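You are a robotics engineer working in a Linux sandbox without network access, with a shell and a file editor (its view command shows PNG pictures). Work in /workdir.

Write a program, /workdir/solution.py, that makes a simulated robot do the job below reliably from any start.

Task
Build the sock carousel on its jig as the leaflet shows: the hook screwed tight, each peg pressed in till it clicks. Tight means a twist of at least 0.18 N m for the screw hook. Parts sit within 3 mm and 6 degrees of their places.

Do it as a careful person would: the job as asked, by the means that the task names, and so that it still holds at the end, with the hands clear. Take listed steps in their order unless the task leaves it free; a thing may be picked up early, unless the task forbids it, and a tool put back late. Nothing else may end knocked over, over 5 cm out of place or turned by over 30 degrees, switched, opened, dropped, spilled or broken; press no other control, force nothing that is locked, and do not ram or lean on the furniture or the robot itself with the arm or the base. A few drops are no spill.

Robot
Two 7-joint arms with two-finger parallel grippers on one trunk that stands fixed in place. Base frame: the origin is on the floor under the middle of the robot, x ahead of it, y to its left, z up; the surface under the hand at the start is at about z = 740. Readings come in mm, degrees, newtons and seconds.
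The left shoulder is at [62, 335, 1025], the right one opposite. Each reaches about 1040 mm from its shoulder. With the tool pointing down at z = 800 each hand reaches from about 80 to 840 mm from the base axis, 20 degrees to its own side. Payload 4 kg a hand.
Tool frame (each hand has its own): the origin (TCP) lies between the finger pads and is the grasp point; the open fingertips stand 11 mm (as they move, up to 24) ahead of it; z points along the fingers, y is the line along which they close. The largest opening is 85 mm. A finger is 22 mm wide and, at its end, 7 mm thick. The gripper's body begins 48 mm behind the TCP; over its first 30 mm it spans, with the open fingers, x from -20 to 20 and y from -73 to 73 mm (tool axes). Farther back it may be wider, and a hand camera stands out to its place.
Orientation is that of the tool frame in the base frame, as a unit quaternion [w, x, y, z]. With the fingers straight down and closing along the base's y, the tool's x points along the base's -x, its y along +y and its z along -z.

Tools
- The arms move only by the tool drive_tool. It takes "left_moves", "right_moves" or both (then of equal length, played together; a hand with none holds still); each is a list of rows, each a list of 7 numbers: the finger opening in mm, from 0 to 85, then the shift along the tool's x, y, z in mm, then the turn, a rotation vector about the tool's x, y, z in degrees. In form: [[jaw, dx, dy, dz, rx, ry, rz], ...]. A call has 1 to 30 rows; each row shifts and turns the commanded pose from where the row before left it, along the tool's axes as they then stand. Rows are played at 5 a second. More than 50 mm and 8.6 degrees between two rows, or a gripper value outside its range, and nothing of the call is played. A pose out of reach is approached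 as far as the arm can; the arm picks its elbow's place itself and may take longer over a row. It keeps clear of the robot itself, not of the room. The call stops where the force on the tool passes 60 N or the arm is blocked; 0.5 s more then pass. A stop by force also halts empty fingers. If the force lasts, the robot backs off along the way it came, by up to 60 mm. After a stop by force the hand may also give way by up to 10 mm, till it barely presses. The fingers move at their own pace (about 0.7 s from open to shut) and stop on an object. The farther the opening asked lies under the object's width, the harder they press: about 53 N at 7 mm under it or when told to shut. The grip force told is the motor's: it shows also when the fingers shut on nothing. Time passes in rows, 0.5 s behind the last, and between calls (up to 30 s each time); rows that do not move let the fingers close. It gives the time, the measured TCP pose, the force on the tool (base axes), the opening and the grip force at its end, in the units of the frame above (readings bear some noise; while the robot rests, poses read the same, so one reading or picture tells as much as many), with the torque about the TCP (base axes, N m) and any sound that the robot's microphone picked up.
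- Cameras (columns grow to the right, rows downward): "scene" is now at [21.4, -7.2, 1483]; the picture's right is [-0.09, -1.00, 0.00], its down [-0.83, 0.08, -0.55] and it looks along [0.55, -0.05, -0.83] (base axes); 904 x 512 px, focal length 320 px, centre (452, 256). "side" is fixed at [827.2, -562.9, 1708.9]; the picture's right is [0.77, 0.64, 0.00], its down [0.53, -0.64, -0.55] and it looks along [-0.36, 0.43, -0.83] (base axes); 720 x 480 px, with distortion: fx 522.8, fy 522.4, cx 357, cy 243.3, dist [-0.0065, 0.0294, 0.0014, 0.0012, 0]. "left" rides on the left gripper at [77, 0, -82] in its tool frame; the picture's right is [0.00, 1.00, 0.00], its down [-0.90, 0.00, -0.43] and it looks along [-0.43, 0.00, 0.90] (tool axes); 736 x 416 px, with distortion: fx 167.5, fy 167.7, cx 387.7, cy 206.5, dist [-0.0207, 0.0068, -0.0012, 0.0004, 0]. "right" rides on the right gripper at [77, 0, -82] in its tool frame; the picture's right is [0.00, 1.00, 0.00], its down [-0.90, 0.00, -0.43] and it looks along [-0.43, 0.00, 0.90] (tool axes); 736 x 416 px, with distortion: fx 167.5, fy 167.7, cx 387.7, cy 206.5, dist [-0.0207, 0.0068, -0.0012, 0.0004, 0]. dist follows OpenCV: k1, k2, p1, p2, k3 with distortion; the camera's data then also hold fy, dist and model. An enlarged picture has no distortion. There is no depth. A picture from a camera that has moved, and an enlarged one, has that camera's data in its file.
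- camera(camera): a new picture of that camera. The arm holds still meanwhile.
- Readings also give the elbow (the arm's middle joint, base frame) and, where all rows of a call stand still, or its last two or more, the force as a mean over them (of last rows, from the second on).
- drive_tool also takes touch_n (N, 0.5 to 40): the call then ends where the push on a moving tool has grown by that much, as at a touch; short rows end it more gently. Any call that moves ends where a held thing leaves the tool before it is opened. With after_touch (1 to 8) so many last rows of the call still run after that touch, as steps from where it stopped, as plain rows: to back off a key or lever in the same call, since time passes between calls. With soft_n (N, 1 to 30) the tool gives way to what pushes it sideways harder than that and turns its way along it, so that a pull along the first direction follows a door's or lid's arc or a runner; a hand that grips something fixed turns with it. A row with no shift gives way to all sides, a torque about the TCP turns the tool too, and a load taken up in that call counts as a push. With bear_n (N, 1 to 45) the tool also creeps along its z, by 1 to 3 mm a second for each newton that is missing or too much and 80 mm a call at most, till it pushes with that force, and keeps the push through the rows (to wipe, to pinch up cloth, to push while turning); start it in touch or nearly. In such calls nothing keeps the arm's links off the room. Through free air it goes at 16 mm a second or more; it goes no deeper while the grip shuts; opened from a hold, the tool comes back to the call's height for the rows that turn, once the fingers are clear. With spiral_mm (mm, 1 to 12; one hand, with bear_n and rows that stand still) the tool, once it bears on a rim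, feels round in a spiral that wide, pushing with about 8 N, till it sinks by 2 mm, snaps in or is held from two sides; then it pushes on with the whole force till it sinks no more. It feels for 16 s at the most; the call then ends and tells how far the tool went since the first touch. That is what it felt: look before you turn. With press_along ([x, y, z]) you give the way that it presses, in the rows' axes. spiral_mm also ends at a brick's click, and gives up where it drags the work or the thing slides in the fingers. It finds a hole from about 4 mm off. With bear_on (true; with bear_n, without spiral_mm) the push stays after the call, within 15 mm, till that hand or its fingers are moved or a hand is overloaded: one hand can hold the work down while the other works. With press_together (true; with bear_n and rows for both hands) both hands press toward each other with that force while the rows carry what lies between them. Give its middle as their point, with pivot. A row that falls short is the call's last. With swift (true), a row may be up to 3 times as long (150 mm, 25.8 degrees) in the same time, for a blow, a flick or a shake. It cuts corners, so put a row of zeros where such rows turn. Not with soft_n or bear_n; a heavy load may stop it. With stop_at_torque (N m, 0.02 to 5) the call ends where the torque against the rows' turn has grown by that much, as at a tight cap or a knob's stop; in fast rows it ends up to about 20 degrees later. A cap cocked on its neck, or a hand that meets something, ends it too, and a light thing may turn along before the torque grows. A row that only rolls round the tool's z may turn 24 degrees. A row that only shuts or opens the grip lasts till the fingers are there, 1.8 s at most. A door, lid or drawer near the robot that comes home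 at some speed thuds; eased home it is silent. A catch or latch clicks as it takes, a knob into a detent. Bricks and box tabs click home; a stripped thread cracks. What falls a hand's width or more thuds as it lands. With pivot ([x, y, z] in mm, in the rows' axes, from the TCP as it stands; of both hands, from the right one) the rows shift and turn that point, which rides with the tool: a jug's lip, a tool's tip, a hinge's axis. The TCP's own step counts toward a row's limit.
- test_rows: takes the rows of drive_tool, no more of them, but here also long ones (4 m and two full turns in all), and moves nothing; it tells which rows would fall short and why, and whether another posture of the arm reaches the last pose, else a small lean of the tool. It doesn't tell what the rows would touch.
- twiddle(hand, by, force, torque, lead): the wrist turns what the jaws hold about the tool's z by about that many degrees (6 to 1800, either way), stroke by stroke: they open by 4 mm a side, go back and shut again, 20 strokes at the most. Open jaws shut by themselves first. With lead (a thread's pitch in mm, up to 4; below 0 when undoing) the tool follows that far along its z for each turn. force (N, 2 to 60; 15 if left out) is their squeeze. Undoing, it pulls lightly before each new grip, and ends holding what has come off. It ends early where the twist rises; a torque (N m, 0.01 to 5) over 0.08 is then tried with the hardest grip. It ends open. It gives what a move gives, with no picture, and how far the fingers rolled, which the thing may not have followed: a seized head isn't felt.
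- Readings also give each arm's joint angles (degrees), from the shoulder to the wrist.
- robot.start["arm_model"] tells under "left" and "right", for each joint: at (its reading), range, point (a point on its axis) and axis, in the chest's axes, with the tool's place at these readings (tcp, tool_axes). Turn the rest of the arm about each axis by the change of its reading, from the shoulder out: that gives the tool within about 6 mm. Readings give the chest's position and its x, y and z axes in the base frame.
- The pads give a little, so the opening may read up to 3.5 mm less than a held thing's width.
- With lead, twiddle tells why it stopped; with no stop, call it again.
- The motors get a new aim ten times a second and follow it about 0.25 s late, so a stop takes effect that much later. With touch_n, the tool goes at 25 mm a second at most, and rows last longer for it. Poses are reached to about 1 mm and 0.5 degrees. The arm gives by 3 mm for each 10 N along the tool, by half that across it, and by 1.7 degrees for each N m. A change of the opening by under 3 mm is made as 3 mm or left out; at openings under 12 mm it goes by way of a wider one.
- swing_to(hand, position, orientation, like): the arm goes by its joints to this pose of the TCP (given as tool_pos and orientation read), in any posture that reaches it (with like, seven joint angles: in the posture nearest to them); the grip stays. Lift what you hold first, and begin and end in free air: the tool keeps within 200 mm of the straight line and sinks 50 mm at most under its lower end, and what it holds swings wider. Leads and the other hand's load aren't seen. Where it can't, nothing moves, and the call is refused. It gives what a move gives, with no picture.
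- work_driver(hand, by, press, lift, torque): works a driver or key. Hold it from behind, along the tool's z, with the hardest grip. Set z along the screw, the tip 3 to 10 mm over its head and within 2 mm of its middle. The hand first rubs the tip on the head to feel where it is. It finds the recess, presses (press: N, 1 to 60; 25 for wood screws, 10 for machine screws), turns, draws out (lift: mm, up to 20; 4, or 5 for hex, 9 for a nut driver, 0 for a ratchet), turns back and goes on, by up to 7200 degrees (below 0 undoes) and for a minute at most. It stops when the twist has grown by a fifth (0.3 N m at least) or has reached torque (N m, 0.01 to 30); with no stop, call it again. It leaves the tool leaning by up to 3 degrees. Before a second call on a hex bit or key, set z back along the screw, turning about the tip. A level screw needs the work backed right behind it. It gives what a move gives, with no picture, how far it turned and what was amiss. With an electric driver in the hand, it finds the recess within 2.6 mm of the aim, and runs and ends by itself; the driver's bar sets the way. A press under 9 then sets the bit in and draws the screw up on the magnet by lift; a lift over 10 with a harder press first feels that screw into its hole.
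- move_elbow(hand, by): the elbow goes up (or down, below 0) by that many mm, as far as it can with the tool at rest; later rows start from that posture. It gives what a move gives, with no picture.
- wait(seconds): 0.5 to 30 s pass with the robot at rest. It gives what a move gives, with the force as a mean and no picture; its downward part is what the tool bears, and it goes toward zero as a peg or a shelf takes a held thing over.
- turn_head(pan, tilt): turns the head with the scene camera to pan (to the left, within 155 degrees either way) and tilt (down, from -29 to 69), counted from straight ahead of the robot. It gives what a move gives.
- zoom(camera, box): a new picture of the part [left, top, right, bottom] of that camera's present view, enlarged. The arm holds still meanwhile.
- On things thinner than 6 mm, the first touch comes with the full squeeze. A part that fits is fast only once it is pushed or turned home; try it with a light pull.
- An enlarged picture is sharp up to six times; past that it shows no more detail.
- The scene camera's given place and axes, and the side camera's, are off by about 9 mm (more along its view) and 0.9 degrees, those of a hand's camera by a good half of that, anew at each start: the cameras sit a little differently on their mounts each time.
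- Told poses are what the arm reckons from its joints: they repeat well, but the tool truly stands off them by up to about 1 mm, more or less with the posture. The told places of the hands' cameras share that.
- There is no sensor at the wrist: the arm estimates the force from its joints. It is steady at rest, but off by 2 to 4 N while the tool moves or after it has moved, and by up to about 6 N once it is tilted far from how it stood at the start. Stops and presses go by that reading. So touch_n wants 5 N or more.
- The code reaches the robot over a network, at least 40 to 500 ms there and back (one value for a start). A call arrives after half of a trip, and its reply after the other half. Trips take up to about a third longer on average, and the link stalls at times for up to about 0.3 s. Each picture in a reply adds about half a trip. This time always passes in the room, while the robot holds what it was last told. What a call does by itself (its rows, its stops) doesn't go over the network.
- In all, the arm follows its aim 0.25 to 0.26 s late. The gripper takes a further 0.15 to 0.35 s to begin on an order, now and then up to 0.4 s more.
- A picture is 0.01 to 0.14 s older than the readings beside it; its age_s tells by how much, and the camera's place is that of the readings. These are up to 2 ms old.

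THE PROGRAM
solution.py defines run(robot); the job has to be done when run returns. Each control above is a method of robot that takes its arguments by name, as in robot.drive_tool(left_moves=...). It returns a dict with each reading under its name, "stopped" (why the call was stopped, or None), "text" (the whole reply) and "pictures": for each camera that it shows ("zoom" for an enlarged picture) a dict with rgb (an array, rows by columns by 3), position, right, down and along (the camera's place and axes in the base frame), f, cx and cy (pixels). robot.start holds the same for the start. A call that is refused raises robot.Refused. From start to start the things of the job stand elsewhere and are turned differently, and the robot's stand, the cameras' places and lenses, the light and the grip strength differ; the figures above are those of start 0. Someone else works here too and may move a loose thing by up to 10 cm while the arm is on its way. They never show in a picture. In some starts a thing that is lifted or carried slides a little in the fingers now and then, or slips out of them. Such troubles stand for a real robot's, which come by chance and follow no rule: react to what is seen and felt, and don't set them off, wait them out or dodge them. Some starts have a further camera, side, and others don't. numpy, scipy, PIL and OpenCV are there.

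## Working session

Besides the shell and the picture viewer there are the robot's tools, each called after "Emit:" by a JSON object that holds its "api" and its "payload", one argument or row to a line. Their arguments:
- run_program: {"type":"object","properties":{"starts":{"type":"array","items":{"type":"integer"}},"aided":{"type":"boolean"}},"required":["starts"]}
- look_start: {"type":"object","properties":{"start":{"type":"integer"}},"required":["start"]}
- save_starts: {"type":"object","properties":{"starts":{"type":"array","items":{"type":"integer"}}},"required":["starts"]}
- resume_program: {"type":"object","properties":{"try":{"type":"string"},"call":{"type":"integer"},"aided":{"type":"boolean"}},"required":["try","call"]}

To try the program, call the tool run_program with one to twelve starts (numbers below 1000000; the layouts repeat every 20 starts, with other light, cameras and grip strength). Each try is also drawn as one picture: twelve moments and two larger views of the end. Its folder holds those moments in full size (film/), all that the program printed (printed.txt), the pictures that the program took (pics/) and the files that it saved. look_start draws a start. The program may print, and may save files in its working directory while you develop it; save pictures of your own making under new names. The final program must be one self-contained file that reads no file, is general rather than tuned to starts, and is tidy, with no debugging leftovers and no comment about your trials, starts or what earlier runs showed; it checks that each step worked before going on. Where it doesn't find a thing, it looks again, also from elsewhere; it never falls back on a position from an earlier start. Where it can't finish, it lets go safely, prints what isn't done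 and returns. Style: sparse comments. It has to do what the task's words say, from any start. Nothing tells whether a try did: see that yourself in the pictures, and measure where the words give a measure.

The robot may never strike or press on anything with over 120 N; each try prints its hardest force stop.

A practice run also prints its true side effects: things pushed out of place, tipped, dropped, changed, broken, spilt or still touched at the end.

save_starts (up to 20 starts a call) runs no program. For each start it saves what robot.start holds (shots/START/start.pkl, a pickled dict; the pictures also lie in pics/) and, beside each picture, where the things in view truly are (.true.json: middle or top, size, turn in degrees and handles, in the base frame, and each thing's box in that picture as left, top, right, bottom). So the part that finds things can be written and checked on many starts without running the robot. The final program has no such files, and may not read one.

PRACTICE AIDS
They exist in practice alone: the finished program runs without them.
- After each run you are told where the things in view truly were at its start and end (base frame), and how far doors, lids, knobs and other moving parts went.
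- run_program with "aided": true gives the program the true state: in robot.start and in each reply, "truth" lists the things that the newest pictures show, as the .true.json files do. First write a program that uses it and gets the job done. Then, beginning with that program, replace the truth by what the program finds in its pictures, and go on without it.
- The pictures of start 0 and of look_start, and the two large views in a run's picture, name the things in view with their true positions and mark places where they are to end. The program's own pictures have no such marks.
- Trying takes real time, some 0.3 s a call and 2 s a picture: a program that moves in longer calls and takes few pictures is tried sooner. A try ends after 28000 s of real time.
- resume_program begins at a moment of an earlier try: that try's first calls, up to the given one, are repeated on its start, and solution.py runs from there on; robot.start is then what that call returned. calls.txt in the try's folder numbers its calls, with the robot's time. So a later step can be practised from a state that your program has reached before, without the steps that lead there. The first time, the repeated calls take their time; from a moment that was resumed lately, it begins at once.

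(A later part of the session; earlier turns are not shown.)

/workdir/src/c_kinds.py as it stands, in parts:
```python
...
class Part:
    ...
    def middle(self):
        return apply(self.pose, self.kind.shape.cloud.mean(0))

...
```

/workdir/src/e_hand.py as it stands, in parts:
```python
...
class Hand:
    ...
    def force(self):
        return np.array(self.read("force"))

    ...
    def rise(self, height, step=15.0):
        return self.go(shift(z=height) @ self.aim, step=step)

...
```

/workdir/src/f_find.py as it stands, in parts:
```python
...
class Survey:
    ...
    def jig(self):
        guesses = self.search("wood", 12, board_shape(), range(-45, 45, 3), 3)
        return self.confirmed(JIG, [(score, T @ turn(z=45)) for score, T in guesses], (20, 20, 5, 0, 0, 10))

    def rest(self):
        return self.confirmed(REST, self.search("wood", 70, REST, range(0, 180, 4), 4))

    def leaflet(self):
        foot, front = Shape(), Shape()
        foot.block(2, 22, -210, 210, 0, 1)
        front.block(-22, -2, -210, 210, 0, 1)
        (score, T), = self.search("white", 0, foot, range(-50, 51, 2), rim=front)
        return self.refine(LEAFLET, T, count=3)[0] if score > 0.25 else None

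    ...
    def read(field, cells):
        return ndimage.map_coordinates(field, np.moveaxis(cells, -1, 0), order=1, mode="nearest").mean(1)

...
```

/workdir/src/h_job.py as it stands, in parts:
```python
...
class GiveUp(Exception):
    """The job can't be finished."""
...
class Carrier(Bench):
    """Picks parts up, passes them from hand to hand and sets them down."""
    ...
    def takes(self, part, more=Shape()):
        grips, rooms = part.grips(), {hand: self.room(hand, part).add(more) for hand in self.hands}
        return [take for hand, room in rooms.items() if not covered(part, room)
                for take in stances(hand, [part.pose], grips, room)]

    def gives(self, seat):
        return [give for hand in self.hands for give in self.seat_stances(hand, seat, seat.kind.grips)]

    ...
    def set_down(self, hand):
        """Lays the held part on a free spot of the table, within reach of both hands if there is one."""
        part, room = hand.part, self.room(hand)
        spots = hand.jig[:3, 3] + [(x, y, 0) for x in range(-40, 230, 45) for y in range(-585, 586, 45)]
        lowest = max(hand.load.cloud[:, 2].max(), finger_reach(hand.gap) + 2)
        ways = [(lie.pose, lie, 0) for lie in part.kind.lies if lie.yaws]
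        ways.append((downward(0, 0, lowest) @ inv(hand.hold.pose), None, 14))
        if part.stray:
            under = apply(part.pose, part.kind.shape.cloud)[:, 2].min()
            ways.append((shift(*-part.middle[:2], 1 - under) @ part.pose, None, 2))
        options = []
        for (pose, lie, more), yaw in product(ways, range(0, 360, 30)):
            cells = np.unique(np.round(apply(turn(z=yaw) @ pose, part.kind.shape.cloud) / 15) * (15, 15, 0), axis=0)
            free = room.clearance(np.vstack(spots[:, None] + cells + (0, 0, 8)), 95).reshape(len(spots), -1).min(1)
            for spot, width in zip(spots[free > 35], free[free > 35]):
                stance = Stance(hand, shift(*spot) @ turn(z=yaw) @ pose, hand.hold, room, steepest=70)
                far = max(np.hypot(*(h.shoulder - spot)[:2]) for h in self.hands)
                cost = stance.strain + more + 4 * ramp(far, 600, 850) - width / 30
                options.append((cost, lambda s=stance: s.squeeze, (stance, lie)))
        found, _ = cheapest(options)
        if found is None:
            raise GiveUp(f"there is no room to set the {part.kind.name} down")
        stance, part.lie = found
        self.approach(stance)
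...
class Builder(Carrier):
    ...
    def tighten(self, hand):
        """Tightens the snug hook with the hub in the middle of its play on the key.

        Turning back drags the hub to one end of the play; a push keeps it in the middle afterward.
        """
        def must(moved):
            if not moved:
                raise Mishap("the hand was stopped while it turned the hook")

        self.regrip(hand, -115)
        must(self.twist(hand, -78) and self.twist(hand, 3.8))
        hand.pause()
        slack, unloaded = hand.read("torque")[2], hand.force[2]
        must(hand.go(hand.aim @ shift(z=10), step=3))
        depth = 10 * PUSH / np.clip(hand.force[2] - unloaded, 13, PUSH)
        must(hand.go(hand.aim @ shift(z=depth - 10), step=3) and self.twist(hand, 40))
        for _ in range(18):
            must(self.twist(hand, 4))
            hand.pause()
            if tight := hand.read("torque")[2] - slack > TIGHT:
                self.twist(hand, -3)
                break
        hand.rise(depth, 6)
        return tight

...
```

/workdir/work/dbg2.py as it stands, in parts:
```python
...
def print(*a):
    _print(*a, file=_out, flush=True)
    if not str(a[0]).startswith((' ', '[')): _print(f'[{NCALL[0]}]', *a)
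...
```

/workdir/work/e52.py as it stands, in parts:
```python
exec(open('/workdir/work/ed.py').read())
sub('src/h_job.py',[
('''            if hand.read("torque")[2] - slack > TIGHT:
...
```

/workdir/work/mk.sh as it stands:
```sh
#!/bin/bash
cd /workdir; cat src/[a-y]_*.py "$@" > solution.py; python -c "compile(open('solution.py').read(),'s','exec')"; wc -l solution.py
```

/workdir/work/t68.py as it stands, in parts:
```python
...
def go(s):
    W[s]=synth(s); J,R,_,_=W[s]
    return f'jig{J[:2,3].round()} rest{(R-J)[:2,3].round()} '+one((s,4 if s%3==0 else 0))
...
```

```bash
cd /workdir && cat > work/t69.py <<'E'
exec(open('work/t68.py').read().split("if __name__")[0])
sd=Carrier.set_down
n=[0]
def set_down(self,h):
    p=h.part; sd(self,h); n[0]+=1
    seat=self.seats[6]
    print('down',p.middle.round(),'lie',p.lie is not None,'takes',[(x.side,round(min([t.strain+t.squeeze for t in self.takes(p) if t.hand is x],default=99),1)) for x in self.hands],
          'gives',[(x.side,len([g for g in self.gives(seat) if g.hand is x])) for x in self.hands], 'leaflet',self.leaflet[:2,3].round(),'rest',self.rest[:2,3].round())
    if n[0]>3: raise GiveUp('enough')
Carrier.set_down=set_down
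print(go(183))
E
python work/t69.py
```

```text
Traceback (most recent call last):
  File "/workdir/work/t69.py", line 1, in <module>
    exec(open('work/t68.py').read().split("if __name__")[0])
    ~~~~^^^^^^^^^^^^^^^^^^^^^^^^^^^^^^^^^^^^^^^^^^^^^^^^^^^^
  File "<string>", line 1
    src=open('work/t61.py').read().split("
                                         ^
SyntaxError: unterminated string literal (detected at line 1)
```

```bash
cd /workdir && sed -i "1s/.*/exec(open('work\/t68.py').read().rsplit('if __name__',1)[0])/" work/t69.py && python work/t69.py
```

```text
down [581. 655. 750.] lie True takes [('left', np.float64(0.0)), ('right', 99)] gives [('left', 34), ('right', 0)] leaflet [926. 234.] rest [670. -81.]
down [582. 474. 750.] lie True takes [('left', np.float64(0.0)), ('right', 99)] gives [('left', 34), ('right', 0)] leaflet [926. 234.] rest [670. -81.]
down [582. 474. 750.] lie True takes [('left', np.float64(0.0)), ('right', 99)] gives [('left', 34), ('right', 0)] leaflet [926. 234.] rest [670. -81.]
down [582. 474. 750.] lie True takes [('left', np.float64(0.0)), ('right', 99)] gives [('left', 34), ('right', 0)] leaflet [926. 234.] rest [670. -81.]
jig[613. 200.] rest[  61. -280.] 183 4 3s n=11 hoo:l0.2>DOWN hub:l1.1+0.7 arm:l0.9+0.7 arm:l0.3+0 arm:l0+0 arm:l1.7+1.0 cov:l0+0 hoo:l0>DOWN hoo:l0>DOWN hoo:l0>DOWN EXC GiveUp enough
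```

```bash
cd /workdir && python - <<'E'
p='src/h_job.py'; s=open(p).read()
def sub(a,b):
    global s
    assert s.count(a)==1,(s.count(a),a); s=s.replace(a,b)
sub('''slack, unloaded = hand.read("torque")[2], hand.force[2]''','''slack, unloaded = max(hand.read("torque")[2], -0.15), hand.force[2]''')
sub('''        hand.rise(depth, 6)
        return tight''','''        hand.rise((hand.pose - hand.aim)[2, 3], 6)      # any higher would lift the hub off its key
        return tight''')
sub('''for x in range(-40, 230, 45) for y''','''for x in range(-85, 230, 45) for y''')
sub('''            for spot, width in zip(spots[free > 35], free[free > 35]):
''','''            free[spots[:, 0] + cells[:, 0].min() < hand.jig[0, 3] - 130] = 0    # too near the table's edge
            for spot, width in zip(spots[free > 35], free[free > 35]):
''')
open(p,'w').write(s)
E
work/mk.sh; python work/undef.py | tail -3; python work/t69.py; cat work/t66.py | head -30; OMP_NUM_THREADS=1 timeout 500 python work/t66.py | cut -c1-200 | tail -30
```

```text
2187 solution.py
unused globals {'run'}
unused methods []
long lines []
down [ 535. -116.  750.] lie True takes [('left', np.float64(0.0)), ('right', np.float64(0.0))] gives [('left', 34), ('right', 0)] leaflet [926. 234.] rest [670. -81.]
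jig[613. 200.] rest[  61. -280.] 183 4 3s n=19 hoo:l0.2>DOWN hub:l1.1+0.7 arm:l0.9+0.7 arm:l0.3+0 arm:l0+0 arm:l1.7+1.0 cov:l0+0 hoo:r0>pass0.7+0.1 red:l0.3+0.2 red:l0.1+0.2 red:l0.8+0.7 red:r1.6+0.2 yel:l0.3+0.2 yel:l0.8+0.7 P3.0 yel:r1.5+0 yel:l0+0 P3.0 yel:r0+0
exec(open('work/rs.py').read())
np.set_printoptions(legacy='1.25',precision=0)
def sd(job,hand,tag):
    for h in job.hands: h.go=lambda *a,**k:True; h.grip=lambda j:0
    R=[]; job.approach=lambda st,alone=True:R.append(st); t=time.time(); part=hand.part
    try: job.set_down(hand); e=''
    except (Mishap,GiveUp) as m: e=str(m)
    ok=[bool(easiest([x for x in job.takes(part) if x.hand is h])) for h in job.hands]
    print(tag,part.kind.name,hand.side[0],R and f'{(R[0].pose-job.jig)[:2,3]} lean {tilt(R[0].tool@FLIP):.0f} cost {R[0].strain:.1f}+{R[0].squeeze:.1f}',ok,e,f'{time.time()-t:.1f}s',flush=True)
for run in ('054_start338','054_start311','054_start314'):
    L=pickle.load(open(f'runs/{run}/log2.pkl','rb')); job,_=restore(run,max(L['states'])); sd(job,job.holder(),run)
W=pickle.load(open('work/worlds.pkl','rb')); K={k.name:k for k in KINDS.values()}
for s in (0,2,5,12,13,17,18):
  for name in ('arm','hub','hook','red peg','cover'):
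    job=Builder(FR(s)); job.jig,job.rest,job.leaflet,parts=W[s]
    for h in job.hands: h.jig=job.jig
    job.loose=[Part(K[n],T,None if l is None else K[n].lies[l]) for n,T,l in parts]
    p=next(p for p in job.loose if p.kind.name==name); t=easiest(job.takes(p))
    if not t: continue
    job.loose.remove(p); h=t.hand; h.part,h.hold=p,Grip(t.grip.pose,t.grip.width); h.reply=dict(h.reply); h.reply[h.side+'_finger_gap']=t.grip.width
    sd(job,h,s)
2 arm l [185.   0.] lean 9 cost 0.2+0.0 [True, True]  0.3s
2 hub r [185.  45.] lean 0 cost 0.0+0.0 [True, True]  0.3s
2 hook r [185.  80.] lean 0 cost 0.0+0.0 [True, True]  0.3s
2 red peg r [185.  45.] lean 0 cost 0.0+0.0 [True, True] the red peg may have tipped over 0.1s
2 cover l [185.  45.] lean 9 cost 0.2+0.0 [True, True]  0.3s
5 arm l [185. -90.] lean 0 cost 0.0+0.0 [True, True]  0.2s
5 hub l [ -85. -450.] lean 0 cost 0.1+0.0 [True, True]  0.3s
5 hook l [ 220. -225.] lean 0 cost 0.0+0.0 [True, True]  0.3s
5 red peg l [ 140. -180.] lean 0 cost 0.0+0.0 [True, True] the red peg may have tipped over 0.1s
5 cover r [  50. -585.] lean 0 cost 0.0+0.0 [True, True]  0.3s
12 arm r [ 185. -360.] lean 0 cost 0.0+0.0 [False, True]  0.3s
12 hub l [185. -90.] lean 0 cost 0.0+0.0 [True, True]  0.3s
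12 hook l [ 157. -240.] lean 0 cost 0.0+0.0 [True, True]  0.3s
12 red peg l [ 185. -135.] lean 0 cost 0.0+0.0 [True, True] the red peg may have tipped over 0.1s
12 cover l [  95. -360.] lean 9 cost 0.2+0.0 [True, True]  0.4s
13 arm l [-40. 225.] lean 0 cost 0.0+0.0 [True, True]  0.2s
13 hub l [-40. 225.] lean 9 cost 0.2+0.0 [True, True]  0.3s
13 hook r [ -5. 180.] lean 0 cost 0.0+0.0 [True, True]  0.3s
13 red peg r [-40. 225.] lean 0 cost 0.0+0.0 [True, True] the red peg may have tipped over 0.1s
13 cover r [-40. 225.] lean 0 cost 0.0+0.0 [True, True]  0.3s
17 arm l [ 95. 270.] lean 9 cost 0.2+0.0 [True, True]  0.2s
17 hub l [185.   0.] lean 0 cost 0.0+0.0 [True, True]  0.3s
17 hook l [-115. -242.] lean 6 cost 0.1+0.0 [True, True]  0.3s
17 red peg r [ 50. 180.] lean 0 cost 0.0+0.0 [True, True] the red peg may have tipped over 0.1s
17 cover r [ 185. -225.] lean 0 cost 0.0+0.0 [True, True]  0.3s
18 arm l [ -40. -180.] lean 0 cost 0.0+0.0 [True, True]  0.2s
18 hub r [  95. -585.] lean 0 cost 0.0+0.0 [False, True]  0.2s
18 hook r [-120. -180.] lean 9 cost 0.2+0.0 [True, True]  0.3s
18 red peg r [ -85. -180.] lean 0 cost 0.0+0.0 [True, True] the red peg may have tipped over 0.1s
18 cover l [ 95. 495.] lean 17 cost 0.7+0.0 [True, False]  0.3s
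```

```bash
cd /workdir && cp -r src bak/src_058 && cat src/[a-y]_*.py | cmp - solution.py && (OMP_NUM_THREADS=1 OPENBLAS_NUM_THREADS=1 nohup python work/t68.py 600 1400 > work/t68b.txt 2>&1 &)
```

```text
(no output)
```

Emit:
{"api": "run_program", "payload": {
  "starts": [1012,1013,1014,1015,1016,1017,1018,1019,1020,1021,1022,1023]
}}

```text
start 1012: the program ran to its end; ended at 1310 s after 787 calls; force stops 0; side effects: none; picture: runs/058_start1012/film.png
truly, at the start (base frame, mm): carousel hub middle [586.0, 169.0, 763.0], turned -162.0 degrees; carousel arm middle [314.0, 302.0, 746.0], turned -3.0 degrees; carousel arm middle [448.0, 415.0, 746.0], turned 56.0 degrees; carousel arm middle [290.0, 462.0, 746.0], turned 85.0 degrees; carousel arm middle [438.0, 517.0, 746.0], turned 1.0 degrees; hub cover middle [316.0, -355.0, 745.0], turned 146.0 degrees; red hanging peg middle [343.0, -79.0, 787.0], turned -97.0 degrees; yellow hanging peg middle [397.0, -136.0, 787.0], turned -97.0 degrees; red hanging peg middle [391.0, -186.0, 787.0], turned -97.0 degrees; yellow hanging peg middle [325.0, -228.0, 787.0], turned -97.0 degrees; red hanging peg middle [337.0, -129.0, 787.0], turned -97.0 degrees; yellow hanging peg middle [403.0, -86.0, 787.0], turned -97.0 degrees; red hanging peg middle [331.0, -178.0, 787.0], turned -97.0 degrees; yellow hanging peg middle [384.0, -235.0, 787.0], turned -97.0 degrees; screw hook middle [507.0, -58.0, 751.0], turned -139.0 degrees; peg rest middle [364.0, -157.0, 775.0], turned -97.0 degrees
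truly, at the end (base frame, mm): carousel hub middle [413.0, 150.0, 833.0], turned -42.0 degrees; carousel arm middle [352.0, 211.0, 828.0], turned 134.0 degrees; carousel arm middle [352.0, 90.0, 828.0], turned -136.0 degrees; carousel arm middle [474.0, 211.0, 828.0], turned 44.0 degrees; carousel arm middle [474.0, 90.0, 828.0], turned -45.0 degrees; hub cover middle [412.0, 150.0, 839.0], turned 110.0 degrees; red hanging peg middle [350.0, 87.0, 811.0], turned 45.0 degrees; yellow hanging peg middle [514.0, 50.0, 811.0], turned -46.0 degrees; red hanging peg middle [477.0, 214.0, 811.0], turned 46.0 degrees; yellow hanging peg middle [515.0, 250.0, 811.0], turned 46.0 degrees; red hanging peg middle [350.0, 214.0, 811.0], turned -46.0 degrees; yellow hanging peg middle [312.0, 51.0, 811.0], turned 46.0 degrees; red hanging peg middle [477.0, 87.0, 811.0], turned -43.0 degrees; yellow hanging peg middle [313.0, 251.0, 811.0], turned -47.0 degrees; screw hook middle [413.0, 150.0, 885.0], turned 144.0 degrees; peg rest middle [364.0, -157.0, 775.0], turned -97.0 degrees
The carousel is built.

start 1013: the program ran to its end; ended at 1189 s after 797 calls; force stops 0; side effects: none; picture: runs/058_start1013/film.png
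truly, at the start (base frame, mm): carousel hub middle [671.0, 13.0, 763.0], turned -69.0 degrees; carousel arm middle [366.0, 294.0, 746.0], turned 73.0 degrees; carousel arm middle [515.0, 267.0, 746.0], turned -83.0 degrees; carousel arm middle [661.0, 314.0, 746.0], turned 105.0 degrees; carousel arm middle [585.0, 122.0, 746.0], turned 18.0 degrees; hub cover middle [699.0, -416.0, 745.0], turned -82.0 degrees; red hanging peg middle [403.0, -280.0, 787.0], turned -94.0 degrees; yellow hanging peg middle [459.0, -334.0, 787.0], turned -94.0 degrees; red hanging peg middle [456.0, -384.0, 787.0], turned -94.0 degrees; yellow hanging peg middle [392.0, -429.0, 787.0], turned -94.0 degrees; red hanging peg middle [399.0, -329.0, 787.0], turned -94.0 degrees; yellow hanging peg middle [463.0, -284.0, 787.0], turned -94.0 degrees; red hanging peg middle [396.0, -379.0, 787.0], turned -94.0 degrees; yellow hanging peg middle [452.0, -433.0, 787.0], turned -94.0 degrees; screw hook middle [555.0, -436.0, 751.0], turned -112.0 degrees; peg rest middle [427.0, -356.0, 775.0], turned -94.0 degrees
truly, at the end (base frame, mm): carousel hub middle [431.0, 482.0, 763.0], turned 171.0 degrees; carousel arm middle [417.0, 397.0, 753.0], turned -99.0 degrees; carousel arm middle [515.0, 467.0, 753.0], turned -11.0 degrees; carousel arm middle [444.0, 568.0, 753.0], turned 81.0 degrees; carousel arm middle [345.0, 491.0, 752.0], turned 175.0 degrees; hub cover middle [430.0, 482.0, 771.0], turned -128.0 degrees; red hanging peg middle [403.0, -280.0, 787.0], turned -94.0 degrees; yellow hanging peg middle [459.0, -334.0, 787.0], turned -94.0 degrees; red hanging peg middle [456.0, -384.0, 787.0], turned -94.0 degrees; yellow hanging peg middle [392.0, -429.0, 787.0], turned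 -94.0 degrees; red hanging peg middle [399.0, -329.0, 787.0], turned -94.0 degrees; yellow hanging peg middle [463.0, -284.0, 787.0], turned -94.0 degrees; red hanging peg middle [396.0, -379.0, 787.0], turned -94.0 degrees; yellow hanging peg middle [452.0, -433.0, 787.0], turned -94.0 degrees; screw hook middle [378.0, 193.0, 781.0], turned 90.0 degrees; peg rest middle [427.0, -356.0, 775.0], turned -94.0 degrees
Trying again: the place for the hook doesn't look as it should.
Trying again: the place for the hook doesn't look as it should.
Trying again: the place for the hook doesn't look as it should.
Trying again: the place for the hook doesn't look as it should.
Trying again: the place for the hook doesn't look as it should.
Trying again: the place for the hook doesn't look as it should.
Trying again: the place for the hook doesn't look as it should.
Trying again: the place for the hook doesn't look as it should.
Trying again: the place for the hook doesn't look as it should.
Trying again: the place for the hook doesn't look as it should.
Trying again: the place for the hook doesn't look as it should.
Trying again: the place for the hook doesn't look as it should.
Trying again: the place for the hook doesn't look as it should.
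Stopped: one step failed again and again. Not done: hook, red peg, red peg, red peg, red peg, yellow peg, yellow peg, yellow peg, yellow peg
Clearing up: the hook may have tipped over.

start 1014: the program ran to its end; ended at 964 s after 671 calls; force stops 0; side effects: none; picture: runs/058_start1014/film.png
truly, at the start (base frame, mm): carousel hub middle [664.0, -112.0, 763.0], turned 61.0 degrees; carousel arm middle [690.0, 215.0, 746.0], turned 151.0 degrees; carousel arm middle [490.0, 308.0, 746.0], turned -119.0 degrees; carousel arm middle [588.0, 383.0, 746.0], turned -81.0 degrees; carousel arm middle [660.0, 369.0, 746.0], turned 100.0 degrees; hub cover middle [714.0, 0.0, 745.0], turned 89.0 degrees; red hanging peg middle [478.0, -146.0, 787.0], turned -79.0 degrees; yellow hanging peg middle [547.0, -183.0, 787.0], turned -79.0 degrees; red hanging peg middle [557.0, -232.0, 787.0], turned -79.0 degrees; yellow hanging peg middle [508.0, -293.0, 787.0], turned -79.0 degrees; red hanging peg middle [488.0, -195.0, 787.0], turned -79.0 degrees; yellow hanging peg middle [537.0, -134.0, 787.0], turned -79.0 degrees; red hanging peg middle [498.0, -244.0, 787.0], turned -79.0 degrees; yellow hanging peg middle [567.0, -281.0, 787.0], turned -79.0 degrees; screw hook middle [667.0, -287.0, 751.0], turned 162.0 degrees; peg rest middle [523.0, -213.0, 775.0], turned -79.0 degrees
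truly, at the end (base frame, mm): carousel hub middle [513.0, 50.0, 833.0], turned -136.0 degrees; carousel arm middle [453.0, -11.0, 828.0], turned -135.0 degrees; carousel arm middle [453.0, 111.0, 828.0], turned 135.0 degrees; carousel arm middle [574.0, 111.0, 828.0], turned 45.0 degrees; carousel arm middle [574.0, -11.0, 828.0], turned -45.0 degrees; hub cover middle [513.0, 50.0, 839.0], turned 174.0 degrees; red hanging peg middle [577.0, 114.0, 811.0], turned 45.0 degrees; yellow hanging peg middle [413.0, -50.0, 811.0], turned 46.0 degrees; red hanging peg middle [577.0, -13.0, 811.0], turned -44.0 degrees; yellow hanging peg middle [413.0, 150.0, 811.0], turned 137.0 degrees; red hanging peg middle [450.0, -13.0, 811.0], turned 45.0 degrees; yellow hanging peg middle [614.0, 150.0, 811.0], turned 45.0 degrees; red hanging peg middle [450.0, 114.0, 811.0], turned -44.0 degrees; yellow hanging peg middle [614.0, -50.0, 811.0], turned 137.0 degrees; screw hook middle [513.0, 50.0, 885.0], turned -144.0 degrees; peg rest middle [523.0, -213.0, 775.0], turned -79.0 degrees
The carousel is built.

start 1015: the program ran to its end; ended at 909 s after 635 calls; force stops 0; side effects: none; picture: runs/058_start1015/film.png
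truly, at the start (base frame, mm): carousel hub middle [618.0, -70.0, 763.0], turned -109.0 degrees; carousel arm middle [480.0, 272.0, 746.0], turned -99.0 degrees; carousel arm middle [388.0, 304.0, 746.0], turned -71.0 degrees; carousel arm middle [310.0, 385.0, 746.0], turned -95.0 degrees; carousel arm middle [595.0, 227.0, 746.0], turned 148.0 degrees; hub cover middle [428.0, -528.0, 745.0], turned -140.0 degrees; red hanging peg middle [470.0, -205.0, 787.0], turned -107.0 degrees; yellow hanging peg middle [513.0, -270.0, 787.0], turned -107.0 degrees; red hanging peg middle [499.0, -318.0, 787.0], turned -107.0 degrees; yellow hanging peg middle [427.0, -348.0, 787.0], turned -107.0 degrees; red hanging peg middle [456.0, -252.0, 787.0], turned -107.0 degrees; yellow hanging peg middle [528.0, -222.0, 787.0], turned -107.0 degrees; red hanging peg middle [441.0, -300.0, 787.0], turned -107.0 degrees; yellow hanging peg middle [484.0, -366.0, 787.0], turned -107.0 degrees; screw hook middle [313.0, -306.0, 751.0], turned -136.0 degrees; peg rest middle [477.0, -285.0, 775.0], turned -107.0 degrees
truly, at the end (base frame, mm): carousel hub middle [413.0, 0.0, 833.0], turned -45.0 degrees; carousel arm middle [352.0, -61.0, 828.0], turned -135.0 degrees; carousel arm middle [474.0, -60.0, 828.0], turned -45.0 degrees; carousel arm middle [352.0, 61.0, 828.0], turned 135.0 degrees; carousel arm middle [474.0, 61.0, 828.0], turned 45.0 degrees; hub cover middle [413.0, 1.0, 839.0], turned -15.0 degrees; red hanging peg middle [349.0, -64.0, 811.0], turned -135.0 degrees; yellow hanging peg middle [313.0, 100.0, 811.0], turned -43.0 degrees; red hanging peg middle [477.0, 63.0, 811.0], turned 47.0 degrees; yellow hanging peg middle [514.0, -100.0, 811.0], turned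 138.0 degrees; red hanging peg middle [350.0, 64.0, 811.0], turned -44.0 degrees; yellow hanging peg middle [312.0, -100.0, 811.0], turned -133.0 degrees; red hanging peg middle [477.0, -63.0, 811.0], turned -42.0 degrees; yellow hanging peg middle [513.0, 100.0, 811.0], turned 47.0 degrees; screw hook middle [413.0, 1.0, 885.0], turned 119.0 degrees; peg rest middle [477.0, -285.0, 775.0], turned -107.0 degrees
The carousel is built.

start 1016: the program ran to its end; ended at 1184 s after 679 calls; force stops 0; side effects: none; picture: runs/058_start1016/film.png
truly, at the start (base frame, mm): carousel hub middle [396.0, -234.0, 763.0], turned -166.0 degrees; carousel arm middle [395.0, 343.0, 746.0], turned -80.0 degrees; carousel arm middle [499.0, 366.0, 746.0], turned -81.0 degrees; carousel arm middle [603.0, 220.0, 746.0], turned 138.0 degrees; carousel arm middle [614.0, 417.0, 746.0], turned 51.0 degrees; hub cover middle [710.0, 82.0, 745.0], turned -124.0 degrees; red hanging peg middle [485.0, -227.0, 787.0], turned -88.0 degrees; yellow hanging peg middle [546.0, -275.0, 787.0], turned -88.0 degrees; red hanging peg middle [548.0, -325.0, 787.0], turned -88.0 degrees; yellow hanging peg middle [489.0, -377.0, 787.0], turned -88.0 degrees; red hanging peg middle [486.0, -277.0, 787.0], turned -88.0 degrees; yellow hanging peg middle [545.0, -225.0, 787.0], turned -88.0 degrees; red hanging peg middle [488.0, -327.0, 787.0], turned -88.0 degrees; yellow hanging peg middle [549.0, -375.0, 787.0], turned -88.0 degrees; screw hook middle [717.0, -113.0, 751.0], turned -55.0 degrees; peg rest middle [517.0, -301.0, 775.0], turned -88.0 degrees
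truly, at the end (base frame, mm): carousel hub middle [513.0, 50.0, 833.0], turned -136.0 degrees; carousel arm middle [453.0, -10.0, 828.0], turned -135.0 degrees; carousel arm middle [575.0, -11.0, 828.0], turned -44.0 degrees; carousel arm middle [453.0, 111.0, 828.0], turned 135.0 degrees; carousel arm middle [575.0, 111.0, 828.0], turned 45.0 degrees; hub cover middle [513.0, 50.0, 839.0], turned -78.0 degrees; red hanging peg middle [450.0, -13.0, 811.0], turned 47.0 degrees; yellow hanging peg middle [413.0, 150.0, 811.0], turned 139.0 degrees; red hanging peg middle [578.0, 114.0, 811.0], turned 46.0 degrees; yellow hanging peg middle [615.0, -50.0, 811.0], turned 137.0 degrees; red hanging peg middle [450.0, 114.0, 811.0], turned 137.0 degrees; yellow hanging peg middle [414.0, -50.0, 811.0], turned 48.0 degrees; red hanging peg middle [578.0, -14.0, 811.0], turned 137.0 degrees; yellow hanging peg middle [614.0, 151.0, 811.0], turned 45.0 degrees; screw hook middle [513.0, 50.0, 885.0], turned -142.0 degrees; peg rest middle [517.0, -301.0, 775.0], turned -88.0 degrees
The carousel is built.

start 1017: the program ran to its end; ended at 1256 s after 796 calls; force stops 0; side effects: none; picture: runs/058_start1017/film.png
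truly, at the start (base frame, mm): carousel hub middle [545.0, -52.0, 763.0], turned -144.0 degrees; carousel arm middle [332.0, 411.0, 746.0], turned 108.0 degrees; carousel arm middle [554.0, 105.0, 746.0], turned 139.0 degrees; carousel arm middle [362.0, 283.0, 746.0], turned 15.0 degrees; carousel arm middle [276.0, 192.0, 746.0], turned -155.0 degrees; hub cover middle [539.0, -169.0, 745.0], turned -75.0 degrees; red hanging peg middle [379.0, -299.0, 787.0], turned -61.0 degrees; yellow hanging peg middle [456.0, -313.0, 787.0], turned -61.0 degrees; red hanging peg middle [480.0, -357.0, 787.0], turned -61.0 degrees; yellow hanging peg middle [452.0, -430.0, 787.0], turned -61.0 degrees; red hanging peg middle [403.0, -343.0, 787.0], turned -61.0 degrees; yellow hanging peg middle [431.0, -270.0, 787.0], turned -61.0 degrees; red hanging peg middle [428.0, -386.0, 787.0], turned -61.0 degrees; yellow hanging peg middle [505.0, -400.0, 787.0], turned -61.0 degrees; screw hook middle [303.0, -149.0, 751.0], turned 72.0 degrees; peg rest middle [442.0, -350.0, 775.0], turned -61.0 degrees
truly, at the end (base frame, mm): carousel hub middle [363.0, 0.0, 833.0], turned 134.0 degrees; carousel arm middle [302.0, -61.0, 828.0], turned -135.0 degrees; carousel arm middle [425.0, 61.0, 828.0], turned 45.0 degrees; carousel arm middle [303.0, 60.0, 828.0], turned 136.0 degrees; carousel arm middle [424.0, -61.0, 828.0], turned -44.0 degrees; hub cover middle [363.0, 1.0, 839.0], turned 12.0 degrees; red hanging peg middle [299.0, -64.0, 811.0], turned 44.0 degrees; yellow hanging peg middle [464.0, -100.0, 811.0], turned -45.0 degrees; red hanging peg middle [427.0, 64.0, 811.0], turned 45.0 degrees; yellow hanging peg middle [263.0, 100.0, 811.0], turned 135.0 degrees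; red hanging peg middle [427.0, -63.0, 811.0], turned -46.0 degrees; yellow hanging peg middle [263.0, -101.0, 811.0], turned 44.0 degrees; red hanging peg middle [300.0, 63.0, 811.0], turned -45.0 degrees; yellow hanging peg middle [464.0, 100.0, 811.0], turned 45.0 degrees; screw hook middle [363.0, 1.0, 885.0], turned 109.0 degrees; peg rest middle [442.0, -350.0, 775.0], turned -61.0 degrees
Trying again: the hub has slipped in or out of the left hand.
The carousel is built.

start 1018: the program ran to its end; ended at 1521 s after 830 calls; force stops 0; side effects: none; picture: runs/058_start1018/film.png
truly, at the start (base frame, mm): carousel hub middle [503.0, -330.0, 763.0], turned -110.0 degrees; carousel arm middle [527.0, 431.0, 746.0], turned 72.0 degrees; carousel arm middle [651.0, 370.0, 746.0], turned 94.0 degrees; carousel arm middle [455.0, 384.0, 746.0], turned 94.0 degrees; carousel arm middle [769.0, 315.0, 746.0], turned -105.0 degrees; hub cover middle [804.0, 27.0, 745.0], turned -165.0 degrees; red hanging peg middle [586.0, -174.0, 787.0], turned -90.0 degrees; yellow hanging peg middle [646.0, -224.0, 787.0], turned -90.0 degrees; red hanging peg middle [646.0, -274.0, 787.0], turned -90.0 degrees; yellow hanging peg middle [586.0, -324.0, 787.0], turned -90.0 degrees; red hanging peg middle [586.0, -224.0, 787.0], turned -90.0 degrees; yellow hanging peg middle [646.0, -174.0, 787.0], turned -90.0 degrees; red hanging peg middle [586.0, -274.0, 787.0], turned -90.0 degrees; yellow hanging peg middle [646.0, -324.0, 787.0], turned -90.0 degrees; screw hook middle [774.0, -162.0, 751.0], turned 66.0 degrees; peg rest middle [616.0, -249.0, 775.0], turned -90.0 degrees
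truly, at the end (base frame, mm): carousel hub middle [613.0, 100.0, 833.0], turned -134.0 degrees; carousel arm middle [674.0, 161.0, 828.0], turned 45.0 degrees; carousel arm middle [674.0, 40.0, 828.0], turned -45.0 degrees; carousel arm middle [553.0, 161.0, 828.0], turned 135.0 degrees; carousel arm middle [553.0, 40.0, 828.0], turned -135.0 degrees; hub cover middle [614.0, 100.0, 839.0], turned 61.0 degrees; red hanging peg middle [677.0, 164.0, 811.0], turned 46.0 degrees; yellow hanging peg middle [514.0, 201.0, 811.0], turned -43.0 degrees; red hanging peg middle [677.0, 37.0, 811.0], turned -44.0 degrees; yellow hanging peg middle [714.0, 0.0, 811.0], turned -45.0 degrees; red hanging peg middle [550.0, 37.0, 811.0], turned 44.0 degrees; yellow hanging peg middle [513.0, 0.0, 811.0], turned 48.0 degrees; red hanging peg middle [550.0, 163.0, 811.0], turned -44.0 degrees; yellow hanging peg middle [714.0, 201.0, 811.0], turned 45.0 degrees; screw hook middle [613.0, 100.0, 885.0], turned -110.0 degrees; peg rest middle [616.0, -249.0, 775.0], turned -90.0 degrees
Trying again: the cover has slipped in or out of the left hand.
The carousel is built.

start 1019: the program ran to its end; ended at 1148 s after 735 calls; force stops 0; side effects: none; picture: runs/058_start1019/film.png
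truly, at the start (base frame, mm): carousel hub middle [621.0, -234.0, 763.0], turned 16.0 degrees; carousel arm middle [484.0, 346.0, 746.0], turned -99.0 degrees; carousel arm middle [611.0, 376.0, 746.0], turned 4.0 degrees; carousel arm middle [620.0, -19.0, 746.0], turned 79.0 degrees; carousel arm middle [665.0, 233.0, 746.0], turned -177.0 degrees; hub cover middle [357.0, -180.0, 745.0], turned -92.0 degrees; red hanging peg middle [437.0, -291.0, 787.0], turned -76.0 degrees; yellow hanging peg middle [507.0, -325.0, 787.0], turned -76.0 degrees; red hanging peg middle [519.0, -374.0, 787.0], turned -76.0 degrees; yellow hanging peg middle [473.0, -437.0, 787.0], turned -76.0 degrees; red hanging peg middle [449.0, -340.0, 787.0], turned -76.0 degrees; yellow hanging peg middle [495.0, -277.0, 787.0], turned -76.0 degrees; red hanging peg middle [461.0, -388.0, 787.0], turned -76.0 degrees; yellow hanging peg middle [531.0, -423.0, 787.0], turned -76.0 degrees; screw hook middle [572.0, -143.0, 751.0], turned 77.0 degrees; peg rest middle [484.0, -357.0, 775.0], turned -76.0 degrees
truly, at the end (base frame, mm): carousel hub middle [463.0, 0.0, 833.0], turned 45.0 degrees; carousel arm middle [523.0, 61.0, 828.0], turned 45.0 degrees; carousel arm middle [402.0, -61.0, 828.0], turned -135.0 degrees; carousel arm middle [524.0, -61.0, 828.0], turned -44.0 degrees; carousel arm middle [403.0, 60.0, 828.0], turned 135.0 degrees; hub cover middle [462.0, 0.0, 839.0], turned 154.0 degrees; red hanging peg middle [399.0, -63.0, 811.0], turned 46.0 degrees; yellow hanging peg middle [363.0, 100.0, 811.0], turned -45.0 degrees; red hanging peg middle [526.0, 64.0, 811.0], turned 46.0 degrees; yellow hanging peg middle [564.0, -100.0, 811.0], turned -44.0 degrees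; red hanging peg middle [400.0, 63.0, 811.0], turned -45.0 degrees; yellow hanging peg middle [362.0, -100.0, 811.0], turned 46.0 degrees; red hanging peg middle [527.0, -63.0, 811.0], turned -44.0 degrees; yellow hanging peg middle [563.0, 101.0, 811.0], turned 45.0 degrees; screw hook middle [463.0, 0.0, 885.0], turned -155.0 degrees; peg rest middle [484.0, -357.0, 775.0], turned -76.0 degrees
Trying again: the arm has slipped in or out of the left hand.
Trying again: the hands can't meet to pass the hook.
The carousel is built.

start 1020: the program ran to its end; ended at 1113 s after 678 calls; force stops 0; side effects: none; picture: runs/058_start1020/film.png
truly, at the start (base frame, mm): carousel hub middle [621.0, -120.0, 763.0], turned 48.0 degrees; carousel arm middle [403.0, 220.0, 746.0], turned 57.0 degrees; carousel arm middle [657.0, 194.0, 746.0], turned -67.0 degrees; carousel arm middle [517.0, 270.0, 746.0], turned -108.0 degrees; carousel arm middle [725.0, 437.0, 746.0], turned -78.0 degrees; hub cover middle [487.0, -458.0, 745.0], turned 24.0 degrees; red hanging peg middle [410.0, -183.0, 787.0], turned -87.0 degrees; yellow hanging peg middle [473.0, -229.0, 787.0], turned -87.0 degrees; red hanging peg middle [475.0, -279.0, 787.0], turned -87.0 degrees; yellow hanging peg middle [419.0, -333.0, 787.0], turned -87.0 degrees; red hanging peg middle [413.0, -233.0, 787.0], turned -87.0 degrees; yellow hanging peg middle [470.0, -179.0, 787.0], turned -87.0 degrees; red hanging peg middle [416.0, -283.0, 787.0], turned -87.0 degrees; yellow hanging peg middle [478.0, -329.0, 787.0], turned -87.0 degrees; screw hook middle [581.0, -246.0, 751.0], turned 168.0 degrees; peg rest middle [444.0, -256.0, 775.0], turned -87.0 degrees
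truly, at the end (base frame, mm): carousel hub middle [513.0, 50.0, 833.0], turned 135.0 degrees; carousel arm middle [574.0, -10.0, 828.0], turned -45.0 degrees; carousel arm middle [452.0, -10.0, 828.0], turned -136.0 degrees; carousel arm middle [574.0, 111.0, 828.0], turned 45.0 degrees; carousel arm middle [452.0, 111.0, 828.0], turned 135.0 degrees; hub cover middle [513.0, 49.0, 839.0], turned -90.0 degrees; red hanging peg middle [577.0, 114.0, 811.0], turned 48.0 degrees; yellow hanging peg middle [412.0, -49.0, 811.0], turned 42.0 degrees; red hanging peg middle [577.0, -13.0, 811.0], turned -42.0 degrees; yellow hanging peg middle [413.0, 151.0, 811.0], turned 137.0 degrees; red hanging peg middle [450.0, -13.0, 811.0], turned 47.0 degrees; yellow hanging peg middle [613.0, 151.0, 811.0], turned 48.0 degrees; red hanging peg middle [449.0, 114.0, 811.0], turned -43.0 degrees; yellow hanging peg middle [614.0, -49.0, 811.0], turned -46.0 degrees; screw hook middle [513.0, 50.0, 885.0], turned -122.0 degrees; peg rest middle [444.0, -256.0, 775.0], turned -87.0 degrees
The carousel is built.

start 1021: the program ran to its end; ended at 967 s after 654 calls; force stops 0; side effects: none; picture: runs/058_start1021/film.png
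truly, at the start (base frame, mm): carousel hub middle [640.0, -13.0, 763.0], turned 86.0 degrees; carousel arm middle [455.0, 357.0, 746.0], turned -172.0 degrees; carousel arm middle [314.0, 304.0, 746.0], turned 90.0 degrees; carousel arm middle [447.0, 215.0, 746.0], turned -120.0 degrees; carousel arm middle [573.0, 226.0, 746.0], turned 41.0 degrees; hub cover middle [710.0, -257.0, 745.0], turned -79.0 degrees; red hanging peg middle [471.0, -215.0, 787.0], turned -80.0 degrees; yellow hanging peg middle [539.0, -253.0, 787.0], turned -80.0 degrees; red hanging peg middle [548.0, -303.0, 787.0], turned -80.0 degrees; yellow hanging peg middle [498.0, -363.0, 787.0], turned -80.0 degrees; red hanging peg middle [480.0, -264.0, 787.0], turned -80.0 degrees; yellow hanging peg middle [530.0, -204.0, 787.0], turned -80.0 degrees; red hanging peg middle [489.0, -313.0, 787.0], turned -80.0 degrees; yellow hanging peg middle [557.0, -352.0, 787.0], turned -80.0 degrees; screw hook middle [445.0, -485.0, 751.0], turned -96.0 degrees; peg rest middle [514.0, -283.0, 775.0], turned -80.0 degrees
truly, at the end (base frame, mm): carousel hub middle [413.0, 0.0, 833.0], turned 137.0 degrees; carousel arm middle [353.0, -61.0, 828.0], turned -136.0 degrees; carousel arm middle [352.0, 61.0, 828.0], turned 134.0 degrees; carousel arm middle [475.0, -61.0, 828.0], turned -45.0 degrees; carousel arm middle [474.0, 61.0, 828.0], turned 44.0 degrees; hub cover middle [412.0, 0.0, 839.0], turned -35.0 degrees; red hanging peg middle [350.0, -63.0, 811.0], turned 43.0 degrees; yellow hanging peg middle [313.0, 101.0, 811.0], turned 132.0 degrees; red hanging peg middle [477.0, 64.0, 811.0], turned 44.0 degrees; yellow hanging peg middle [514.0, -100.0, 811.0], turned 131.0 degrees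; red hanging peg middle [349.0, 64.0, 811.0], turned -47.0 degrees; yellow hanging peg middle [313.0, -100.0, 811.0], turned 43.0 degrees; red hanging peg middle [478.0, -63.0, 811.0], turned -46.0 degrees; yellow hanging peg middle [514.0, 100.0, 811.0], turned 44.0 degrees; screw hook middle [413.0, 0.0, 885.0], turned -127.0 degrees; peg rest middle [514.0, -283.0, 775.0], turned -80.0 degrees
The carousel is built.

start 1022: the program ran to its end; ended at 1056 s after 728 calls; force stops 0; side effects: none; picture: runs/058_start1022/film.png
truly, at the start (base frame, mm): carousel hub middle [495.0, -275.0, 763.0], turned -48.0 degrees; carousel arm middle [226.0, 167.0, 746.0], turned -113.0 degrees; carousel arm middle [574.0, 167.0, 746.0], turned -112.0 degrees; carousel arm middle [385.0, 333.0, 746.0], turned -64.0 degrees; carousel arm middle [399.0, 134.0, 746.0], turned -3.0 degrees; hub cover middle [243.0, -345.0, 745.0], turned -142.0 degrees; red hanging peg middle [334.0, -297.0, 787.0], turned -85.0 degrees; yellow hanging peg middle [397.0, -342.0, 787.0], turned -85.0 degrees; red hanging peg middle [401.0, -392.0, 787.0], turned -85.0 degrees; yellow hanging peg middle [346.0, -447.0, 787.0], turned -85.0 degrees; red hanging peg middle [338.0, -347.0, 787.0], turned -85.0 degrees; yellow hanging peg middle [394.0, -292.0, 787.0], turned -85.0 degrees; red hanging peg middle [342.0, -397.0, 787.0], turned -85.0 degrees; yellow hanging peg middle [405.0, -442.0, 787.0], turned -85.0 degrees; screw hook middle [539.0, -448.0, 751.0], turned -11.0 degrees; peg rest middle [370.0, -370.0, 775.0], turned -85.0 degrees
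truly, at the end (base frame, mm): carousel hub middle [364.0, -50.0, 833.0], turned 45.0 degrees; carousel arm middle [303.0, -110.0, 828.0], turned -135.0 degrees; carousel arm middle [303.0, 11.0, 828.0], turned 135.0 degrees; carousel arm middle [425.0, 11.0, 828.0], turned 45.0 degrees; carousel arm middle [425.0, -111.0, 828.0], turned -45.0 degrees; hub cover middle [364.0, -49.0, 839.0], turned 133.0 degrees; red hanging peg middle [300.0, -113.0, 811.0], turned -135.0 degrees; yellow hanging peg middle [465.0, -150.0, 811.0], turned -43.0 degrees; red hanging peg middle [428.0, -114.0, 811.0], turned -43.0 degrees; yellow hanging peg middle [263.0, -150.0, 811.0], turned 48.0 degrees; red hanging peg middle [300.0, 14.0, 811.0], turned -42.0 degrees; yellow hanging peg middle [263.0, 50.0, 811.0], turned -42.0 degrees; red hanging peg middle [427.0, 14.0, 811.0], turned 47.0 degrees; yellow hanging peg middle [464.0, 51.0, 811.0], turned 48.0 degrees; screw hook middle [363.0, -50.0, 885.0], turned -174.0 degrees; peg rest middle [370.0, -370.0, 775.0], turned -85.0 degrees
The carousel is built.

start 1023: the program ran to its end; ended at 1127 s after 632 calls; force stops 0; side effects: none; picture: runs/058_start1023/film.png
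truly, at the start (base frame, mm): carousel hub middle [340.0, -133.0, 763.0], turned -144.0 degrees; carousel arm middle [366.0, 289.0, 746.0], turned 60.0 degrees; carousel arm middle [266.0, 203.0, 746.0], turned 77.0 degrees; carousel arm middle [461.0, 362.0, 746.0], turned -88.0 degrees; carousel arm middle [578.0, 284.0, 746.0], turned -59.0 degrees; hub cover middle [369.0, -414.0, 745.0], turned -161.0 degrees; red hanging peg middle [437.0, -152.0, 787.0], turned -89.0 degrees; yellow hanging peg middle [498.0, -201.0, 787.0], turned -89.0 degrees; red hanging peg middle [499.0, -251.0, 787.0], turned -89.0 degrees; yellow hanging peg middle [440.0, -302.0, 787.0], turned -89.0 degrees; red hanging peg middle [438.0, -202.0, 787.0], turned -89.0 degrees; yellow hanging peg middle [497.0, -151.0, 787.0], turned -89.0 degrees; red hanging peg middle [439.0, -252.0, 787.0], turned -89.0 degrees; yellow hanging peg middle [500.0, -301.0, 787.0], turned -89.0 degrees; screw hook middle [612.0, -135.0, 751.0], turned -21.0 degrees; peg rest middle [468.0, -227.0, 775.0], turned -89.0 degrees
truly, at the end (base frame, mm): carousel hub middle [414.0, 50.0, 833.0], turned -136.0 degrees; carousel arm middle [353.0, 111.0, 828.0], turned 135.0 degrees; carousel arm middle [474.0, -10.0, 828.0], turned -45.0 degrees; carousel arm middle [353.0, -10.0, 828.0], turned -135.0 degrees; carousel arm middle [474.0, 111.0, 828.0], turned 45.0 degrees; hub cover middle [413.0, 50.0, 839.0], turned -115.0 degrees; red hanging peg middle [350.0, -13.0, 811.0], turned -135.0 degrees; yellow hanging peg middle [313.0, -49.0, 811.0], turned 45.0 degrees; red hanging peg middle [477.0, 114.0, 811.0], turned 45.0 degrees; yellow hanging peg middle [514.0, -50.0, 811.0], turned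 136.0 degrees; red hanging peg middle [477.0, -13.0, 811.0], turned -46.0 degrees; yellow hanging peg middle [514.0, 150.0, 811.0], turned 47.0 degrees; red hanging peg middle [350.0, 114.0, 811.0], turned -45.0 degrees; yellow hanging peg middle [314.0, 150.0, 811.0], turned 135.0 degrees; screw hook middle [413.0, 50.0, 885.0], turned -114.0 degrees; peg rest middle [468.0, -227.0, 775.0], turned -89.0 degrees
The carousel is built.
```

View /workdir/runs/058_start1013/film.png

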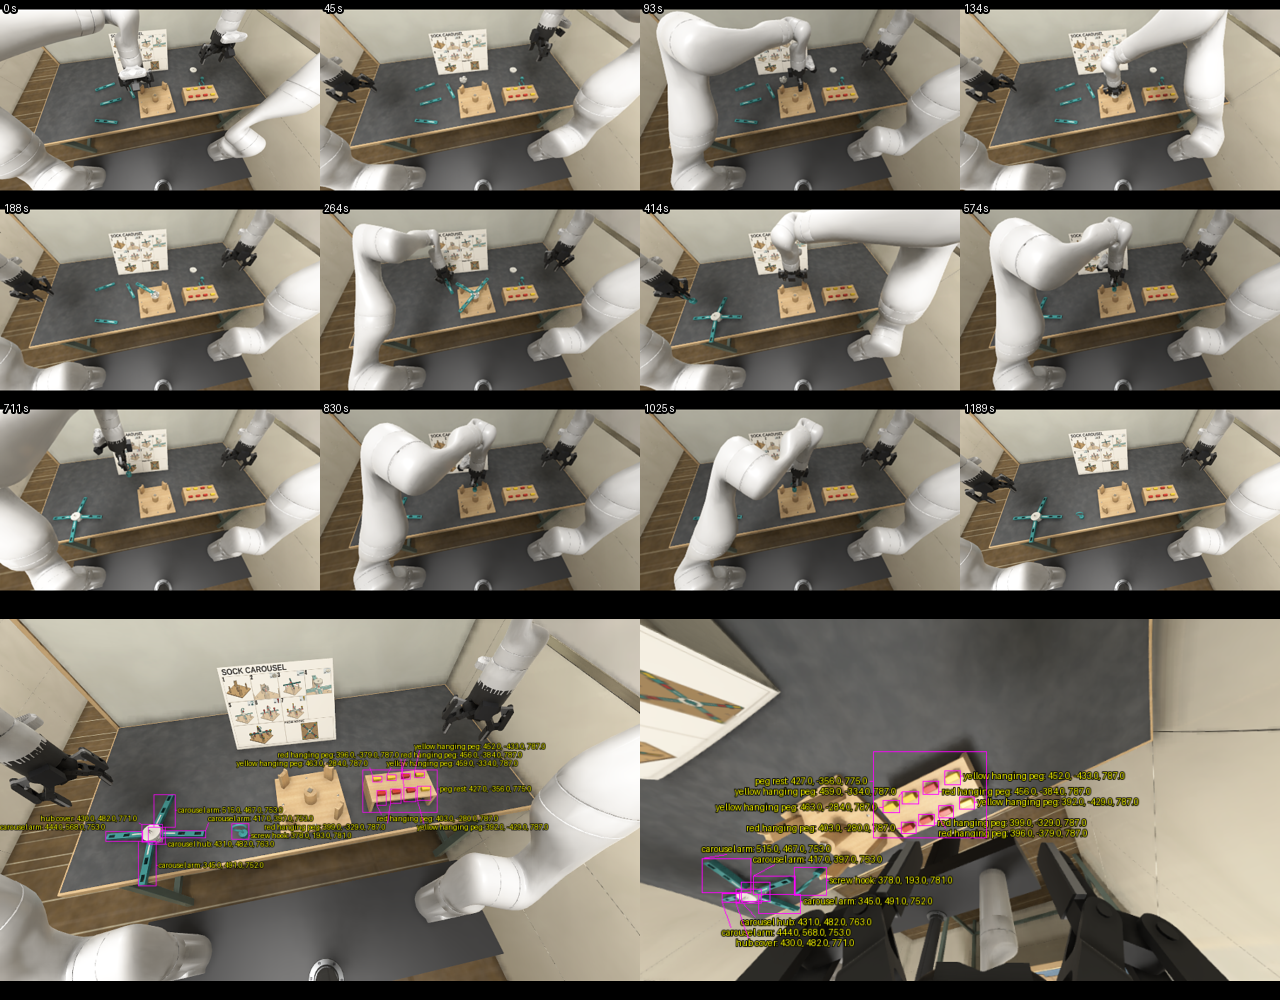

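```bash
cd /workdir; ls runs/058_start1013/film; ls runs/058_start1013/pics | wc -l; ls runs/058_start1013/pics | tr '\n' ' ' | cut -c1-1500; grep -n swing runs/058_start1013/calls.txt
```

```text
00_0s.png
01_45s.png
02_93s.png
03_134s.png
04_188s.png
05_264s.png
06_414s.png
07_574s.png
08_711s.png
09_830s.png
10_1025s.png
11_1189s.png
448
000_left.json 000_left.png 000_right.json 000_right.png 000_scene.json 000_scene.png 000_side.json 000_side.png 013_zoom.json 013_zoom.png 017_zoom.json 017_zoom.png 023_zoom.json 023_zoom.png 026_zoom.json 026_zoom.png 030_zoom.json 030_zoom.png 034_zoom.json 034_zoom.png 037_zoom.json 037_zoom.png 041_zoom.json 041_zoom.png 044_zoom.json 044_zoom.png 048_zoom.json 048_zoom.png 051_zoom.json 051_zoom.png 058_zoom.json 058_zoom.png 062_zoom.json 062_zoom.png 066_zoom.json 066_zoom.png 069_zoom.json 069_zoom.png 073_zoom.json 073_zoom.png 076_zoom.json 076_zoom.png 080_zoom.json 080_zoom.png 087_zoom.json 087_zoom.png 091_zoom.json 091_zoom.png 095_zoom.json 095_zoom.png 098_zoom.json 098_zoom.png 099_zoom.json 099_zoom.png 108_zoom.json 108_zoom.png 114_zoom.json 114_zoom.png 117_zoom.json 117_zoom.png 121_zoom.json 121_zoom.png 126_zoom.json 126_zoom.png 127_zoom.json 127_zoom.png 135_zoom.json 135_zoom.png 141_zoom.json 141_zoom.png 145_zoom.json 145_zoom.png 148_zoom.json 148_zoom.png 151_zoom.json 151_zoom.png 152_zoom.json 152_zoom.png 159_zoom.json 159_zoom.png 165_zoom.json 165_zoom.png 168_zoom.json 168_zoom.png 172_zoom.json 172_zoom.png 175_zoom.json 175_zoom.png 176_zoom.json 176_zoom.png 183_zoom.json 183_zoom.png 186_zoom.json 186_zoom.png 189_zoom.json 189_zoom.png 192_zoom.json 192_zoom.png 196_zoom.json 196_zoom.png 197_zoom.json 197_zoom.png 205_zoom.json 205_zoom.png 210_zoom.json 210_zoom.png 214_zoom.json 214_zoom.png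 217_zoom.json 217_zoom.png 220_zoom.js
7:7 23.1 s swing_to
```

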